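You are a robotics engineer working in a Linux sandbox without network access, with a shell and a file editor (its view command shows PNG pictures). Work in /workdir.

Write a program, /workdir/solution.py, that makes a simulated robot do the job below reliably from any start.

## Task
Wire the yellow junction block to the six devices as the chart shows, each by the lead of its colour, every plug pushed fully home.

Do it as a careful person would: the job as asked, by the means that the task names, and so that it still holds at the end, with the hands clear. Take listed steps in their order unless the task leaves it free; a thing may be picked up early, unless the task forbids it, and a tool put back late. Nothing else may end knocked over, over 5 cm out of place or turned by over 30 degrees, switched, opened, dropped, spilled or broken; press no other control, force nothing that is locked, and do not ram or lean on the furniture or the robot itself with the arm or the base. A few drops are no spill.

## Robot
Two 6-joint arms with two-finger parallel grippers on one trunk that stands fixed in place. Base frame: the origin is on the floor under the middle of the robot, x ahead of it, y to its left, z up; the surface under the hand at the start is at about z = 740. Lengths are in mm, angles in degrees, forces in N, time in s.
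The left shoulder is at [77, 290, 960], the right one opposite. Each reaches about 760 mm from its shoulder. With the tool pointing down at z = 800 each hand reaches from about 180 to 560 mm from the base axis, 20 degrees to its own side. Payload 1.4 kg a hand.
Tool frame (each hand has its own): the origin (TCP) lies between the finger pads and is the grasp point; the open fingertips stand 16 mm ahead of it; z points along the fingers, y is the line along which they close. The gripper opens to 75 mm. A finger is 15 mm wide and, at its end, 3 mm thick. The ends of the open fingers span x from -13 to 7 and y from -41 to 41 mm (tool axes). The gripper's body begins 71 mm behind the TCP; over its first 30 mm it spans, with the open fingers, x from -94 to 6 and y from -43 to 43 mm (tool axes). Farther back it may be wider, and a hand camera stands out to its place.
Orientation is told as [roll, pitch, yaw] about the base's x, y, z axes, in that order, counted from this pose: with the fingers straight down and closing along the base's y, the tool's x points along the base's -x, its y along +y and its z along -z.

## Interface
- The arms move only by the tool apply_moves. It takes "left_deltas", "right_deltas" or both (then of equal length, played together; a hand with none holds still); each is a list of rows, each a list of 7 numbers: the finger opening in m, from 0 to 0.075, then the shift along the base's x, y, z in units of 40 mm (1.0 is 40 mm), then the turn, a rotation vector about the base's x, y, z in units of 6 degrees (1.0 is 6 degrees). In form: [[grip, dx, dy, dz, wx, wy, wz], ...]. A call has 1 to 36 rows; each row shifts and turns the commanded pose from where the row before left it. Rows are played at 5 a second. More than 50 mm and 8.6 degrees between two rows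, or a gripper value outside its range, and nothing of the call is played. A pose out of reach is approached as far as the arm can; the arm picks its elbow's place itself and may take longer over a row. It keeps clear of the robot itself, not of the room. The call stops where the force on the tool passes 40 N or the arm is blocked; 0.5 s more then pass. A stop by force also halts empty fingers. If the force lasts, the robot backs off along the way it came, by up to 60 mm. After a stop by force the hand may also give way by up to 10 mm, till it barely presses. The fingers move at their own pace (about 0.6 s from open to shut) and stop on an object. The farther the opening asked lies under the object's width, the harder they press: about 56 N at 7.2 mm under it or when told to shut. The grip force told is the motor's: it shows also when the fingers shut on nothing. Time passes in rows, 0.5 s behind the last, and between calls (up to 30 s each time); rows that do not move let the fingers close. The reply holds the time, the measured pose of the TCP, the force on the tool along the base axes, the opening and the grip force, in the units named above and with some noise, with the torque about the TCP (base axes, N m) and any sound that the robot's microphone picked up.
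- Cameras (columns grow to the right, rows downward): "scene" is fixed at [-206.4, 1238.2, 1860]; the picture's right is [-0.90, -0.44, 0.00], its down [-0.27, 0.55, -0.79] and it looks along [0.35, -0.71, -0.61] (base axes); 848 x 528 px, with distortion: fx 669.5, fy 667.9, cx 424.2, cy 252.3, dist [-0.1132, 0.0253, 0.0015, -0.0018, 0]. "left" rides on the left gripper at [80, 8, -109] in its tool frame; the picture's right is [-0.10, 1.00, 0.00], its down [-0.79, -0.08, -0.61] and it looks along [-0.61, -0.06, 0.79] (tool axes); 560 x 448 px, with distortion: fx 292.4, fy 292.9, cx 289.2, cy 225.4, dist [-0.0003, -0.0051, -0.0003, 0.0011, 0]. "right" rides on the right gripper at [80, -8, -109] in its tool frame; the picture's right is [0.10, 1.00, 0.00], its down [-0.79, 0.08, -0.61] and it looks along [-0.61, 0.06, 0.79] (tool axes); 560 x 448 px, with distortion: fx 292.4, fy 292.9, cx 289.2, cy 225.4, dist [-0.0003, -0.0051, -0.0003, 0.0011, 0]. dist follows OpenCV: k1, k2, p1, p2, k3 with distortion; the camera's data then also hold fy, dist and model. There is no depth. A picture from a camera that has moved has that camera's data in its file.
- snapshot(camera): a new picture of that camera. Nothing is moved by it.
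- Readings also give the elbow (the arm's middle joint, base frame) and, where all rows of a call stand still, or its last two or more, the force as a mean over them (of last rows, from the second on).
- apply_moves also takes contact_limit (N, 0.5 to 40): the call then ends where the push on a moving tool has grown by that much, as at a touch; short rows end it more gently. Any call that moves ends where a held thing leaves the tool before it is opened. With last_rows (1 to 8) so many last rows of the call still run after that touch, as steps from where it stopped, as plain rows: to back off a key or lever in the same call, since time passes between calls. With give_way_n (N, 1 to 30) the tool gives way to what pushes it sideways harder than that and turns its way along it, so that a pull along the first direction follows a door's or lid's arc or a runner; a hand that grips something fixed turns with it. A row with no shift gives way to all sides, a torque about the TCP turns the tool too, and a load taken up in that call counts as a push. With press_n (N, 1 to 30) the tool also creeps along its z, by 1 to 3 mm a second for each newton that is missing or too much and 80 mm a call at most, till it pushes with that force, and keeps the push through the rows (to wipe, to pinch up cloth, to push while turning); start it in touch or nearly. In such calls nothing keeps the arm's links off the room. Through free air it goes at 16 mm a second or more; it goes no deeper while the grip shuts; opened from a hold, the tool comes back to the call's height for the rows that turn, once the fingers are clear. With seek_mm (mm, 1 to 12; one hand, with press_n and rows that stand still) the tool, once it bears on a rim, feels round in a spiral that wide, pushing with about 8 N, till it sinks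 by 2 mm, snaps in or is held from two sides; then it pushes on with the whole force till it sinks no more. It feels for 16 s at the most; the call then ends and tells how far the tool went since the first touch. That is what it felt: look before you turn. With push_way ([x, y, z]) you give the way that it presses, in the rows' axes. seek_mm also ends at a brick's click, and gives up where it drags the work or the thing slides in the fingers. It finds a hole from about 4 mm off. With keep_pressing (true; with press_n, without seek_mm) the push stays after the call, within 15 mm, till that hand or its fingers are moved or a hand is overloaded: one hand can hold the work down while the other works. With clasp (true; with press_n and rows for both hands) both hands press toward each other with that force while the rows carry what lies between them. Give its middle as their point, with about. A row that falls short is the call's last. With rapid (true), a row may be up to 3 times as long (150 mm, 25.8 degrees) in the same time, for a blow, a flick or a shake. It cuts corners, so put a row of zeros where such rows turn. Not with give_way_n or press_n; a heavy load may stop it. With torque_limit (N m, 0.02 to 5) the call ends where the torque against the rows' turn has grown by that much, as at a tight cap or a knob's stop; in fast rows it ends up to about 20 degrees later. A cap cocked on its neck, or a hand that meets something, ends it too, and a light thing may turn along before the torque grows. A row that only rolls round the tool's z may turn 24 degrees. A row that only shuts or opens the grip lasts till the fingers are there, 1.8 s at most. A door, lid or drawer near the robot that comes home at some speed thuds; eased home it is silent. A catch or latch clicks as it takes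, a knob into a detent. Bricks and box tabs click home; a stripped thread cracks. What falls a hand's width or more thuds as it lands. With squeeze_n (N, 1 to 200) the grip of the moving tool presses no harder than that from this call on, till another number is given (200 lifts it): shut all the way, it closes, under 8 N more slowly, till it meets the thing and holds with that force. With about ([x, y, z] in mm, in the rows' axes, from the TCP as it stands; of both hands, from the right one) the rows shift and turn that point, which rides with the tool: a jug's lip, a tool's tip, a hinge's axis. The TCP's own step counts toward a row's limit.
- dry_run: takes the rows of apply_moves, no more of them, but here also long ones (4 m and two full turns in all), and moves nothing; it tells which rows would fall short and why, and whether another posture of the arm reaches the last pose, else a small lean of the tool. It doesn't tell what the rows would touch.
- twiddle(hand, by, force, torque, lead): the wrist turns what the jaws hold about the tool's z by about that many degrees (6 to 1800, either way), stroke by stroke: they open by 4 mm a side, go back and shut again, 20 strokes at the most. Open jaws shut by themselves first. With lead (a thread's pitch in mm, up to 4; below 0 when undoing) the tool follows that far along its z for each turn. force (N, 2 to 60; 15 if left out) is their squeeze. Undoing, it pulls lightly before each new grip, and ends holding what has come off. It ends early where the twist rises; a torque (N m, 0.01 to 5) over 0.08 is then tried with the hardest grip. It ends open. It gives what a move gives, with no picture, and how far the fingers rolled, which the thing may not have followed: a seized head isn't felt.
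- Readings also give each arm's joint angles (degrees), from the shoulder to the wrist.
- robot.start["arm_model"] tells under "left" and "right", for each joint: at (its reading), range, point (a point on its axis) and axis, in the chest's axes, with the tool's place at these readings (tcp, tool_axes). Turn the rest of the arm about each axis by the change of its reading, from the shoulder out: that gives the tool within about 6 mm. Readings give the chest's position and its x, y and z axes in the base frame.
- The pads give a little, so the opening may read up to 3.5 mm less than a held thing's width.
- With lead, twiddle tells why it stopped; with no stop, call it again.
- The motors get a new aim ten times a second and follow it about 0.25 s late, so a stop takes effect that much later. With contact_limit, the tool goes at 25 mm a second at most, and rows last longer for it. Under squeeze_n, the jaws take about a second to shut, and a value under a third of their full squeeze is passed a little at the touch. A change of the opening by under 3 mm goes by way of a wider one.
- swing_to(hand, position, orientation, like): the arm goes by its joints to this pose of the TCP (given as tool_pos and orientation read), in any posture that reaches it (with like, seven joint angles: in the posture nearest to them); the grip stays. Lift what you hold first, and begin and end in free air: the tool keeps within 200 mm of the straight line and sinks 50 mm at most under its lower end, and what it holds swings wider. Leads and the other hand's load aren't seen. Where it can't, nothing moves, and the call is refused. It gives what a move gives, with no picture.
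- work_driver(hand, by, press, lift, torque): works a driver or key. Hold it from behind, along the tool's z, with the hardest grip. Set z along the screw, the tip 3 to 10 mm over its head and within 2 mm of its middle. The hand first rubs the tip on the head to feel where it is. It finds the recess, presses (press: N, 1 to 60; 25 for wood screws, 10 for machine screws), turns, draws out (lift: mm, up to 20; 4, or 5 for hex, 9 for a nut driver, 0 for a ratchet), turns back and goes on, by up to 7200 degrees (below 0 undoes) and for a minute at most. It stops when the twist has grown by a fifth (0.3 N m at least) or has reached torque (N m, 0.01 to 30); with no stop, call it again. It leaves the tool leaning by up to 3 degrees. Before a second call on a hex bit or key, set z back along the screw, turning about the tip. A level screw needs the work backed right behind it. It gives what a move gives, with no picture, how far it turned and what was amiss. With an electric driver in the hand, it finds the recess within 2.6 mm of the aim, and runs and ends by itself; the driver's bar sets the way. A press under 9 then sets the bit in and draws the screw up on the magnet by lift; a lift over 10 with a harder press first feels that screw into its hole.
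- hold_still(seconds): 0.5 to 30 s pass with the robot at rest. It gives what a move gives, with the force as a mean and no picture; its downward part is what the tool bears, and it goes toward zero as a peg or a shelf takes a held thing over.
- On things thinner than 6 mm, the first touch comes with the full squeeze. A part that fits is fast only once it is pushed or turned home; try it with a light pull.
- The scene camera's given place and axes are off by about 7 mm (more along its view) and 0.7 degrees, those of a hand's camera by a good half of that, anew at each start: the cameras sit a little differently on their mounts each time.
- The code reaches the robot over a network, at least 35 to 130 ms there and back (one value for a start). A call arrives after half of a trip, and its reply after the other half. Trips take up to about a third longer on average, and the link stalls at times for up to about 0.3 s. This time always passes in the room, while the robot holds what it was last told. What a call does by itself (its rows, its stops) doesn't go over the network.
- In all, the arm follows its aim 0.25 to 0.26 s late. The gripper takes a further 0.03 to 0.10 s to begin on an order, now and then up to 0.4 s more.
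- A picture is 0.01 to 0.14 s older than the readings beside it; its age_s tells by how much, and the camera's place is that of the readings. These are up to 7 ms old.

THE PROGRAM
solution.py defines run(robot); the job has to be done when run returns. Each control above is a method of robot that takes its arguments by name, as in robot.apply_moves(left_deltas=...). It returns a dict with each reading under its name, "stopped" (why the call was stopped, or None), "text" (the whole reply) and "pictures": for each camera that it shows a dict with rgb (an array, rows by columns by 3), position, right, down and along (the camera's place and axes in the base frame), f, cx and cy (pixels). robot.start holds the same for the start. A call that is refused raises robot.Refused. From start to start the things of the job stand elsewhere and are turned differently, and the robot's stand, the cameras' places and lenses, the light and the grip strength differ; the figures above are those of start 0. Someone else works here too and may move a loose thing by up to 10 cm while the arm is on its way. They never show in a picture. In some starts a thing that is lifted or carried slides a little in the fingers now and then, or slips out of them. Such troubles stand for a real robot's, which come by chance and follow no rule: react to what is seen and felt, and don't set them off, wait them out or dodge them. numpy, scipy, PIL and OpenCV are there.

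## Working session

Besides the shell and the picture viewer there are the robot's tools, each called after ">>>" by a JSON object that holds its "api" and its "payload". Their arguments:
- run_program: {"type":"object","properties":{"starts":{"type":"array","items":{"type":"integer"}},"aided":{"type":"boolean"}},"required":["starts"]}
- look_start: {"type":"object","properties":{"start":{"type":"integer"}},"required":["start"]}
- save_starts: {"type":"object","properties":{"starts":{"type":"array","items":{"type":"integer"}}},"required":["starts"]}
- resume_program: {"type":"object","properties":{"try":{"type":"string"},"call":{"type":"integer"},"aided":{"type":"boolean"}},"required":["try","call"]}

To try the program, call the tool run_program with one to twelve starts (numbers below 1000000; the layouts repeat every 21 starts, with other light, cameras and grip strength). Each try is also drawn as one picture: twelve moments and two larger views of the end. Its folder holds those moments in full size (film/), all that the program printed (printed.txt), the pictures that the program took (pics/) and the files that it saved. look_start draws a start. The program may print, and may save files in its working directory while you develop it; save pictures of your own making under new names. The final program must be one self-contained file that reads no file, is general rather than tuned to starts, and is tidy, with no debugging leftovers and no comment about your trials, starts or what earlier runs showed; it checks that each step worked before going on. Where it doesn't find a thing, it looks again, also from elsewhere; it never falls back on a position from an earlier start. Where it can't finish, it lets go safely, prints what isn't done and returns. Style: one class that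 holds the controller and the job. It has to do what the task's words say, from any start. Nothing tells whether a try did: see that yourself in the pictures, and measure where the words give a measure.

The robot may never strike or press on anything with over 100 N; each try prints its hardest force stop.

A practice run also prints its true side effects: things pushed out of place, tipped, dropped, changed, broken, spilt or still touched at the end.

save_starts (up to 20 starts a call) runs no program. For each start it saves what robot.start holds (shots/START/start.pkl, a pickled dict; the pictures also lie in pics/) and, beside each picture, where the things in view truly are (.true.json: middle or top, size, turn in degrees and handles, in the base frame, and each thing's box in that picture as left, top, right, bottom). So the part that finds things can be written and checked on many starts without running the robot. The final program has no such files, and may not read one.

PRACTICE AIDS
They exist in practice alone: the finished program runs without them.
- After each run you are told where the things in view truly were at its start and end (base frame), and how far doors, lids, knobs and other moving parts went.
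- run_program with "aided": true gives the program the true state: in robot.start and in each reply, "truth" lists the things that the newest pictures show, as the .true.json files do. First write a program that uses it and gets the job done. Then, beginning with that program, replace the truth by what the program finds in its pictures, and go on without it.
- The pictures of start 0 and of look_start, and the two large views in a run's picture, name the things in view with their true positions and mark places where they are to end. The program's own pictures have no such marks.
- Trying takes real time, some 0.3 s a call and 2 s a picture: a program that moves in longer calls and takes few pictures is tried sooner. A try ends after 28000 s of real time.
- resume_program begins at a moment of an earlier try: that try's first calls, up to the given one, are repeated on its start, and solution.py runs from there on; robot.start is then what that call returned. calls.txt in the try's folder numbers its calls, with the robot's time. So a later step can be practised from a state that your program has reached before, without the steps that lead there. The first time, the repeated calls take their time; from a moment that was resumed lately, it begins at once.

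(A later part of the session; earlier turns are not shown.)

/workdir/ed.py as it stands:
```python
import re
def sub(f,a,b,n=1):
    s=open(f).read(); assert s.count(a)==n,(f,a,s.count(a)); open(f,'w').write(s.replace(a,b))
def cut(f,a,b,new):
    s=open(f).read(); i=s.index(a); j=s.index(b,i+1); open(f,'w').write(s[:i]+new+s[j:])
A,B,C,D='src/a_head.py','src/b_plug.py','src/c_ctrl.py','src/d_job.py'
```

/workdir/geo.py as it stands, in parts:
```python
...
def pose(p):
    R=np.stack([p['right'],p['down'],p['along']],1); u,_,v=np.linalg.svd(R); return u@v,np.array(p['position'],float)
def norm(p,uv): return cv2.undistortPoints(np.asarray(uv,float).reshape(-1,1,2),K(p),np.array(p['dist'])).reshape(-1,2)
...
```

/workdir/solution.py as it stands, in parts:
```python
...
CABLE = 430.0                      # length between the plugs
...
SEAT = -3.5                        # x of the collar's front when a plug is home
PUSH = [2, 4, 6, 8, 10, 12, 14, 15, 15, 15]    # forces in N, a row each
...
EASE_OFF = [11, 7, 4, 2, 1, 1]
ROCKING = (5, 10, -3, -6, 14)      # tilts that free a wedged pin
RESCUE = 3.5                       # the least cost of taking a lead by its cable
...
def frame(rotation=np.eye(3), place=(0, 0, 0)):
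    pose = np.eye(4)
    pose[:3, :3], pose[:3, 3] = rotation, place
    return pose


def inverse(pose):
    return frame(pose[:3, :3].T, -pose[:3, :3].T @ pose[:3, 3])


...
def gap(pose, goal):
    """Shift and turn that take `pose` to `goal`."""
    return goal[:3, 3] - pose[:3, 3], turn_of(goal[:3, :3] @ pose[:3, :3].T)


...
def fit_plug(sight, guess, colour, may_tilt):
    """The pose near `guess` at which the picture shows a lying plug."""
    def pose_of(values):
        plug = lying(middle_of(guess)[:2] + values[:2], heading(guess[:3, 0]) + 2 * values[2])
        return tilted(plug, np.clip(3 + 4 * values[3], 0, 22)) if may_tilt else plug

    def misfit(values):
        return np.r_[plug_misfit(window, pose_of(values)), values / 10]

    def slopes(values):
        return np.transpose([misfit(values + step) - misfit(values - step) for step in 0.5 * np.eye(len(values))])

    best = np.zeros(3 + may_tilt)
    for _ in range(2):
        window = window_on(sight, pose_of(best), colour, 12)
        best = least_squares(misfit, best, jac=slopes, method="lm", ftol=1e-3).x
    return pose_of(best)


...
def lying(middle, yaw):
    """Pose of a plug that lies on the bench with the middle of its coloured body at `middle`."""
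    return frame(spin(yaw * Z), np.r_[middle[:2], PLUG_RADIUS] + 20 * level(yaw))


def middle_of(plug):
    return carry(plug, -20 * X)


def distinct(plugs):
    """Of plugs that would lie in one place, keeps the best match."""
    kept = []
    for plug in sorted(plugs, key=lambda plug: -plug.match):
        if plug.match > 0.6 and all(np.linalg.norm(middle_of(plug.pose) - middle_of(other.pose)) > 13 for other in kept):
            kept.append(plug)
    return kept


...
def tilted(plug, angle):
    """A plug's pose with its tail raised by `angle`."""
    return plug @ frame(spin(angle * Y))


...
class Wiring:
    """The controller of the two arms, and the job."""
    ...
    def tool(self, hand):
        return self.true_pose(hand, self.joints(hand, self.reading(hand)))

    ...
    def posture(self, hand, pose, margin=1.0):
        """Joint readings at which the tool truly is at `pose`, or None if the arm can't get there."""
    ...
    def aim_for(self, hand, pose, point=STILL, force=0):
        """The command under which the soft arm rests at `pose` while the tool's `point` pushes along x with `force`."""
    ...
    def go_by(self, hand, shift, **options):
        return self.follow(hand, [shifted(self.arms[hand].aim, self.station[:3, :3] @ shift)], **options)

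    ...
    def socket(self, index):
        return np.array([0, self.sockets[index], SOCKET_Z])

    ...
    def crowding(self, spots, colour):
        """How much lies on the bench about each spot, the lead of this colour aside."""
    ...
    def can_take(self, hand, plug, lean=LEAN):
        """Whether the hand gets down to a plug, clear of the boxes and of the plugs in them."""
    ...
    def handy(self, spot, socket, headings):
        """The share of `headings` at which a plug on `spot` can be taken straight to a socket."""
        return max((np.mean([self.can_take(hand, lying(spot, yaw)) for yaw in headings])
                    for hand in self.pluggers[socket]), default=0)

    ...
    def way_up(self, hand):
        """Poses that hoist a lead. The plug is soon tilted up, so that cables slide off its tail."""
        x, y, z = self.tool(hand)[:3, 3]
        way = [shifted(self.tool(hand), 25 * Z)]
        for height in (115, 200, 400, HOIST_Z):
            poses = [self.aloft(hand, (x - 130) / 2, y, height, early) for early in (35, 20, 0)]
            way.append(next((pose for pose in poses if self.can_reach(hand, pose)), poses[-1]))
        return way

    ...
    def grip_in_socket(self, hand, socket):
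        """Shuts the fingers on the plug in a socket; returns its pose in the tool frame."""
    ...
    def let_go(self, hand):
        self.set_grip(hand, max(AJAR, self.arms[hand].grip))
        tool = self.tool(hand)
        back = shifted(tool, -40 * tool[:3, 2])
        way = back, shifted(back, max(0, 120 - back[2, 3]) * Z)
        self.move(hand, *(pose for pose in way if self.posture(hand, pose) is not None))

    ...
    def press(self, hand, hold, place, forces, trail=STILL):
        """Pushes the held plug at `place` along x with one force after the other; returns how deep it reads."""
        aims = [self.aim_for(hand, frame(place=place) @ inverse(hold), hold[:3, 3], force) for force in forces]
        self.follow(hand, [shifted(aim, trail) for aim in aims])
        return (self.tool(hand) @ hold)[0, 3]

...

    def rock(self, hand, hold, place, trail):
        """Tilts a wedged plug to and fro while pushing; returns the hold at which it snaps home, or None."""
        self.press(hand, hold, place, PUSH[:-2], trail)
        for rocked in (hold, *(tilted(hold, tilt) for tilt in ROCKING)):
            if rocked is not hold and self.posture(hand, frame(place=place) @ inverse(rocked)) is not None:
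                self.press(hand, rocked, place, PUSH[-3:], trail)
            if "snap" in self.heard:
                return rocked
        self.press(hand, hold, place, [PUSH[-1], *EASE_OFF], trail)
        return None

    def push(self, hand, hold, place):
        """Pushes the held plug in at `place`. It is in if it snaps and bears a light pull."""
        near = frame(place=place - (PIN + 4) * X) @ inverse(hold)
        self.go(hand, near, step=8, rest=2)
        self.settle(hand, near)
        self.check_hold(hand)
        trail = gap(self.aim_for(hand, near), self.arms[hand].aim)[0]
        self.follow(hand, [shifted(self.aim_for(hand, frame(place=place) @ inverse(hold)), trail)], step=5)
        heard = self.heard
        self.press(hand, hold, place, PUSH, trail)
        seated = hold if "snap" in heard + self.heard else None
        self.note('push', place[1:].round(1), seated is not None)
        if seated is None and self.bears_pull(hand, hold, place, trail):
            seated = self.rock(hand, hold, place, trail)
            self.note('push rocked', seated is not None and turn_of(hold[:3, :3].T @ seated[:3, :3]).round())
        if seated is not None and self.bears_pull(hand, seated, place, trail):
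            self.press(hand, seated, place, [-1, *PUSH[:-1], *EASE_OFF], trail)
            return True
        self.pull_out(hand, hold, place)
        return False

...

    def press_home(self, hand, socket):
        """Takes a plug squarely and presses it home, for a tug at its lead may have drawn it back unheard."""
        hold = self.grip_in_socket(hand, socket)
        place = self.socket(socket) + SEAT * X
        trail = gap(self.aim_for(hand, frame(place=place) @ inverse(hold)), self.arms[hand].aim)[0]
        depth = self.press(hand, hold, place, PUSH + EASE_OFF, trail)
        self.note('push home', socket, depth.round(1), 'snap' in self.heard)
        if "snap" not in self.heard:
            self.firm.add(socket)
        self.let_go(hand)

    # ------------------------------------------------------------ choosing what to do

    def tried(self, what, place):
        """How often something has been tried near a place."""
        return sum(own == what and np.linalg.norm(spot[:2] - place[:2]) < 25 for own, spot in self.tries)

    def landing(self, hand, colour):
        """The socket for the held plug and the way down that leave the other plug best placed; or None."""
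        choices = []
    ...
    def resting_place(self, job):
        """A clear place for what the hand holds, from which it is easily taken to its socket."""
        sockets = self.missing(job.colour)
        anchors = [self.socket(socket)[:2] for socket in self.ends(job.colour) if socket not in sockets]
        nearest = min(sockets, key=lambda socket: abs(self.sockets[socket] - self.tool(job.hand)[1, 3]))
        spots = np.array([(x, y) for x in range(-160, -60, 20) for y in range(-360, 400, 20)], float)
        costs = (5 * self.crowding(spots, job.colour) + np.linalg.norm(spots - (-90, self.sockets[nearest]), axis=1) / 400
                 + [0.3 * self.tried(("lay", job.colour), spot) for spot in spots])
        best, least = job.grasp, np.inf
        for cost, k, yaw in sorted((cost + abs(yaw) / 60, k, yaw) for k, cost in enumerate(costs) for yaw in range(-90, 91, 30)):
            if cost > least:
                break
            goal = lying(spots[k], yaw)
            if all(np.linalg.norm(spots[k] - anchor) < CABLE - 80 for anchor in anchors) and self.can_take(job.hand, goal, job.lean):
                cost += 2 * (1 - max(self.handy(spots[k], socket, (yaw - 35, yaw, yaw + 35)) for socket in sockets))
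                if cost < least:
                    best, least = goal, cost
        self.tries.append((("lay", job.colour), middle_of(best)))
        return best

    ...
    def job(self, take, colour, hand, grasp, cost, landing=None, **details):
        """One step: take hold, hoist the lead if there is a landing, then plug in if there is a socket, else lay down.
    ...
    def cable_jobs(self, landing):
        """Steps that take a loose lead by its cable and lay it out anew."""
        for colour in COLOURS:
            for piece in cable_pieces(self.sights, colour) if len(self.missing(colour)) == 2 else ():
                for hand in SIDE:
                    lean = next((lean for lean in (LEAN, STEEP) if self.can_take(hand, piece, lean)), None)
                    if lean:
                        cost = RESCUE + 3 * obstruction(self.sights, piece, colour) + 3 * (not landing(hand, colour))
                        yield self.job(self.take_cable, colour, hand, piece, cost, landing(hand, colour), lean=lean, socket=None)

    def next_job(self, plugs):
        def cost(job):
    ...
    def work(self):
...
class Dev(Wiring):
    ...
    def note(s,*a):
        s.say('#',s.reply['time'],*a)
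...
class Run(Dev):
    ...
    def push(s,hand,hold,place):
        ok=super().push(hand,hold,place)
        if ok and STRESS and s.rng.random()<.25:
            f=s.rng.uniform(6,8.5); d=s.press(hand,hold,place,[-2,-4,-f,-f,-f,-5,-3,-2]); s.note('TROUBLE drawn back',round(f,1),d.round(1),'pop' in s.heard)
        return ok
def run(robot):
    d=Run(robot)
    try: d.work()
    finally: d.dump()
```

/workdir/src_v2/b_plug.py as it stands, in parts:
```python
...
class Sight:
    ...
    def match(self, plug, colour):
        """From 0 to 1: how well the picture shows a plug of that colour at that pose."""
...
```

View /workdir/tmp/a.png

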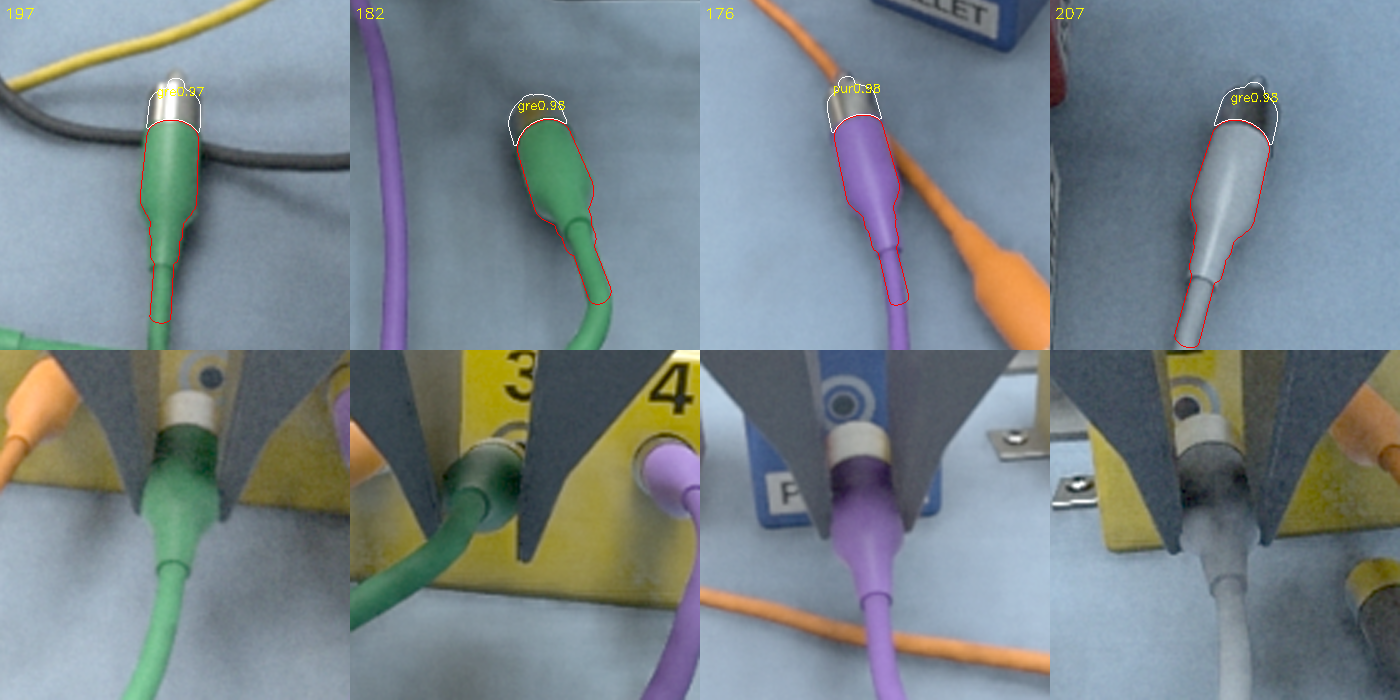

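```bash
cd /workdir && cat > t27.py <<'EOF'
import re,glob,sys
for r in sorted(glob.glob(sys.argv[1])):
    L=open(r+'/dev.txt').read().split('\n'); out=[]; back=[]; sock=None
    for i,l in enumerate(L):
        if ' socket ' in l and l.startswith('#'): sock=int(l.split()[3])
        if 'drawn back' in l: back.append((sock,l.split()[-2]))
        if 'push home' in l:
            x=lambda l: float(re.search(r'tcp \[\s*(-?[\d.]+)',l).group(1))
            out.append(f"{l.split()[4]}:{x(L[i-1])-x(L[i-3]):.1f}")
    print(r[-3:],*out,back)
EOF
python3 t27.py 'runs/021*'
```

```text
190 2:0.7 1:1.3 0:1.1 8:0.5 6:2.7 11:0.6 10:0.4 7:0.5 9:0.4 5:0.7 4:1.1 3:1.5 [(2, '-1.5'), (6, '-3.6')]
193 2:0.7 1:0.5 0:0.6 7:1.8 6:0.5 11:1.0 10:0.5 8:0.7 9:0.6 5:0.5 4:0.6 3:1.0 [(11, '-3.8'), (3, '-6.3')]
194 2:0.4 1:1.5 0:0.5 8:0.5 7:0.3 11:0.8 10:1.0 6:0.5 9:0.4 5:1.3 4:1.3 3:1.3 [(4, '-1.3'), (10, '-5.9'), (4, '-3.5'), (1, '-1.8'), (6, '-2.9')]
197 2:1.2 1:1.0 0:2.0 6:3.5 7:0.4 11:0.7 10:0.5 8:0.4 9:0.8 5:0.8 4:0.4 3:1.1 [(1, '-2.6'), (6, '-5.8'), (3, '-2.3')]
203 2:1.3 1:1.2 0:0.5 7:0.5 8:0.9 11:1.0 10:0.2 6:0.3 9:0.8 5:1.0 4:0.9 3:0.9 [(11, '-3.5')]
207 2:0.8 1:0.4 0:0.7 8:0.8 6:0.6 11:0.7 10:0.6 7:0.5 9:0.7 5:0.9 4:2.6 3:1.6 [(11, '-3.7'), (4, '-5.2'), (10, '-3.5')]
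```

```bash
cd /workdir && cat > t23.py <<'EOF'
from ed import *
cut(D,'    def press_home','    # ------------------------------------------------------------ choosing','''    def press_home(self, hand, socket):
        """Takes a plug squarely and presses it, for a tug at its lead may have drawn it back unheard.

        It is fully home once it neither snaps nor goes any deeper.
        """
        hold = self.grip_in_socket(hand, socket)
        place = self.socket(socket) + SEAT * X
        trail = gap(self.aim_for(hand, frame(place=place) @ inverse(hold)), self.arms[hand].aim)[0]
        before = (self.tool(hand) @ hold)[0, 3]
        advance = self.press(hand, hold, place, PUSH + EASE_OFF, trail) - before
        self.note('push home', socket, advance.round(1), 'snap' in self.heard)
        if advance < 2 and "snap" not in self.heard:
            self.firm.add(socket)
        self.let_go(hand)

''')
sub(D,'''        for _ in range(2):
            self.go_by(hand, (pose[2, 3] - 6 - self.tool(hand)[2, 3]) * Z, step=3, contact_limit=7, rest=2)
''','''        for limit in (7, 9, 11):
            self.go_by(hand, (pose[2, 3] - 6 - self.tool(hand)[2, 3]) * Z, step=3, contact_limit=limit, rest=2)
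''')
cut(D,'    def rock(','    def push(','''    def rock(self, hand, hold, place, trail):
        """Tilts a wedged plug to and fro while pushing; returns the hold at which it snaps home, or None."""
        for tilt in ROCKING:
            rocked = tilted(hold, tilt)
            if self.posture(hand, frame(place=place) @ inverse(rocked)) is not None:
                self.press(hand, rocked, place, PUSH[-3:] if tilt else PUSH, trail)
                if "snap" in self.heard:
                    return rocked
        self.press(hand, hold, place, EASE_OFF, trail)
        return None

''')
sub(A,'ROCKING = (5, 10, -3, -6, 14)      #','ROCKING = (0, 5, 10, -3, -6, 14)   #')
EOF
python3 t23.py && cat > final.py <<'EOF'
import re,ast
text=''.join(open(f'/workdir/src/{n}.py').read() for n in ('a_head','b_plug','b_zchart','c_ctrl','d_job'))
text=''.join(l for l in text.splitlines(True) if not re.match(r'\s*self\.(note|check)\(',l))
text=text.rstrip('\n')+'\n\n\ndef run(robot):\n    Wiring(robot).work()\n'
open('/workdir/solution.py','w').write(text)
tree=ast.parse(text)
for n,l in enumerate(text.split('\n'),1):
    if len(l)>120: print('long',n,len(l),l.strip()[:70])
names=[n.id for n in ast.walk(tree) if isinstance(n,ast.Name) and isinstance(n.ctx,ast.Load)]
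attrs=[n.attr for n in ast.walk(tree) if isinstance(n,ast.Attribute) and isinstance(n.ctx,ast.Load)]
for n in tree.body:
    own=[]
    if isinstance(n,(ast.Import,ast.ImportFrom)): own=[a.asname or a.name for a in n.names]
    elif isinstance(n,ast.Assign): own=[x.id for t in n.targets for x in ast.walk(t) if isinstance(x,ast.Name)]
    elif isinstance(n,(ast.FunctionDef,ast.ClassDef)): own=[n.name]
    for o in own:
        if o not in names and o!='run': print('unused',o)
    if isinstance(n,ast.ClassDef):
        for f in n.body:
            if isinstance(f,ast.FunctionDef) and f.name not in attrs and f.name!='__init__': print('unused method',f.name)
for f in ast.walk(tree):
    if isinstance(f,ast.FunctionDef):
        st={n.id for n in ast.walk(f) if isinstance(n,ast.Name) and isinstance(n.ctx,ast.Store)}|{a.arg for a in f.args.args}
        ld={n.id for n in ast.walk(f) if isinstance(n,ast.Name) and isinstance(n.ctx,ast.Load)}
        for u in st-ld-{'_','self'}: print('unused local',f.name,u)
import builtins
glob={'run'}|set(dir(builtins))
for n in ast.walk(tree):
    if isinstance(n,(ast.Import,ast.ImportFrom)): glob|={a.asname or a.name for a in n.names}
    if isinstance(n,ast.Name) and isinstance(n.ctx,ast.Store): glob.add(n.id)
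    if isinstance(n,(ast.FunctionDef,ast.ClassDef)): glob.add(n.name)
    if isinstance(n,ast.arg): glob.add(n.arg)
    if isinstance(n,ast.ExceptHandler): glob.add(n.name)
print('undefined',set(names)-glob)
selfattrs={n.attr for n in ast.walk(tree) if isinstance(n,ast.Attribute) and isinstance(n.value,ast.Name) and n.value.id=='self' and isinstance(n.ctx,ast.Load)}
known={n.attr for n in ast.walk(tree) if isinstance(n,ast.Attribute) and isinstance(n.ctx,ast.Store)}|glob
print('unknown attrs',selfattrs-known, 'lines',text.count('\n'))
EOF
python3 final.py
```

```text
long 466 121 if plug.match > 0.6 and all(np.linalg.norm(middle_of(plug.pose) - midd
long 1326 122 costs = (5 * self.crowding(spots, job.colour) + np.linalg.norm(spots -
long 1329 129 for cost, k, yaw in sorted((cost + abs(yaw) / 60, k, yaw) for k, cost 
long 1333 133 if all(np.linalg.norm(spots[k] - anchor) < CABLE - 80 for anchor in an
long 1408 129 yield self.job(self.take_cable, colour, hand, piece, cost, landing(han
unused local way_up z
undefined set()
unknown attrs set() lines 1487
```

```bash
cd /workdir && cat > t23.py <<'EOF'
from ed import *
sub(B,'''        if plug.match > 0.6 and all(np.linalg.norm(middle_of(plug.pose) - middle_of(other.pose)) > 13 for other in kept):
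''','''        apart = (np.linalg.norm(middle_of(plug.pose) - middle_of(other.pose)) > 13 for other in kept)
        if plug.match > 0.6 and all(apart):
''')
sub(D,'x, y, z = self.tool(hand)[:3, 3]\n        way = [','x, y = self.tool(hand)[:2, 3]\n        way = [')
cut(D,'        costs = (5 * self.crowding(spots, job.colour)','        self.tries.append((("lay", job.colour), middle_of(best)))','''        costs = (5 * self.crowding(spots, job.colour) + [0.3 * self.tried(("lay", job.colour), spot) for spot in spots]
                 + np.linalg.norm(spots - (-90, self.sockets[nearest]), axis=1) / 400)
        choices = [(cost + abs(yaw) / 60, spot, yaw) for cost, spot in zip(costs, spots) for yaw in range(-90, 91, 30)
                   if all(np.linalg.norm(spot - anchor) < CABLE - 80 for anchor in anchors)]
        best, least = job.grasp, np.inf
        for cost, spot, yaw in sorted(choices, key=lambda choice: choice[0]):
            if cost > least:
                break
            if self.can_take(job.hand, lying(spot, yaw), job.lean):
                cost += 2 * (1 - max(self.handy(spot, socket, (yaw - 35, yaw, yaw + 35)) for socket in sockets))
                if cost < least:
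                    best, least = lying(spot, yaw), cost
''')
sub(D,'''                        yield self.job(self.take_cable, colour, hand, piece, cost, landing(hand, colour), lean=lean, socket=None)
''','''                        yield self.job(self.take_cable, colour, hand, piece, cost, landing(hand, colour),
                                       lean=lean, socket=None)
''')
EOF
python3 t23.py && python3 final.py && sed -n '/def carry_out/,$p' solution.py
```

```text
undefined set()
unknown attrs set() lines 1490
    def carry_out(self, job):
        self.firm.clear()
        hold = job.take(job)
        try:
            if job.landing:
                self.tries.append((("lay", job.colour), job.landing.spot))
                self.hoist(job.hand, job.landing.way)
            if job.socket is not None:
                self.plug_in(job.hand, hold, job.socket)
        finally:
            if self.holding(job.hand):
                self.put_down(job, hold)

    def attempt(self, hand, step, *arguments):
        """Whether a step works; if it doesn't, the hand lets go."""
        try:
            step(*arguments)
            return True
        except Trouble as trouble:
            print(f"Trying again: {trouble}.")
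            self.let_go(hand)
            return False

    def press_all(self, sockets):
        for hand in SIDE:
            for socket in sorted(sockets, key=lambda socket: self.sockets[socket]):
                if hand == max(self.pluggers[socket], key=lambda own: SIDE[own] * self.sockets[socket]):
                    self.tries.append(("press", self.socket(socket)))
                    self.attempt(hand, self.press_home, hand, socket)
            self.park(hand)

    def wire(self):
        """Looks, does the best step, and looks again, until every plug is pressed home and seen in its socket."""
        thorough = False
        for _ in range(60):
            plugs = self.survey(thorough)
            loose = len(self.wanted) - len(self.home)
            job = self.next_job(plugs)
            thorough = not thorough and loose > 0 and (job is None or job.rescue and len(plugs) < loose)
            if thorough:
                continue
            if job is None:
                unpressed = [k for k in self.home - self.firm if self.tried("press", self.socket(k)) < 4]
                if not unpressed:
                    break
                self.press_all(unpressed)
                continue
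            worked = self.attempt(job.hand, self.carry_out, job)
            self.tries += [(("take", job.colour), middle_of(job.grasp))] * (job.rescue + (not worked))

    def work(self):
        try:
            self.prepare()
            self.wire()
        except Trouble as trouble:
            print(f"Stopped: {trouble}.")
            for hand in SIDE:
                with suppress(Trouble):
                    self.let_go(hand)
                    self.park(hand)
        undone = [colour for colour in COLOURS if not self.wanted or set(self.ends(colour)) - (self.home & self.firm)]
        print(f"Not done: the {', '.join(undone)} lead(s)." if undone else "All six leads are plugged in.")


def run(robot):
    Wiring(robot).work()
```

```bash
cd /workdir && python3 final.py && wc -l solution.py && ls
```

```text
undefined set()
unknown attrs set() lines 1490
1490 solution.py
__pycache__
build.sh
devbase.py
dv.py
ed.py
exp.py
final.py
geo.py
kinfit.py
lg.sh
lib.py
mont.py
pics
runs
sfm.py
sfmuse.py
sh.py
shots
solution.py
src
src_v1
src_v2
src_v3
src_v4
start0
t1.py
t10.py
t11.py
t12.py
t13.py
t14.py
t15.py
t16.py
t17.py
t18.py
t19.py
t2.py
t20.py
t21.py
t22.py
t23.py
t24.py
t25.py
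t26.py
t27.py
t3.py
t4.py
t5.py
t6.py
t7.py
t8.py
t9.py
tmp
vis.py
```

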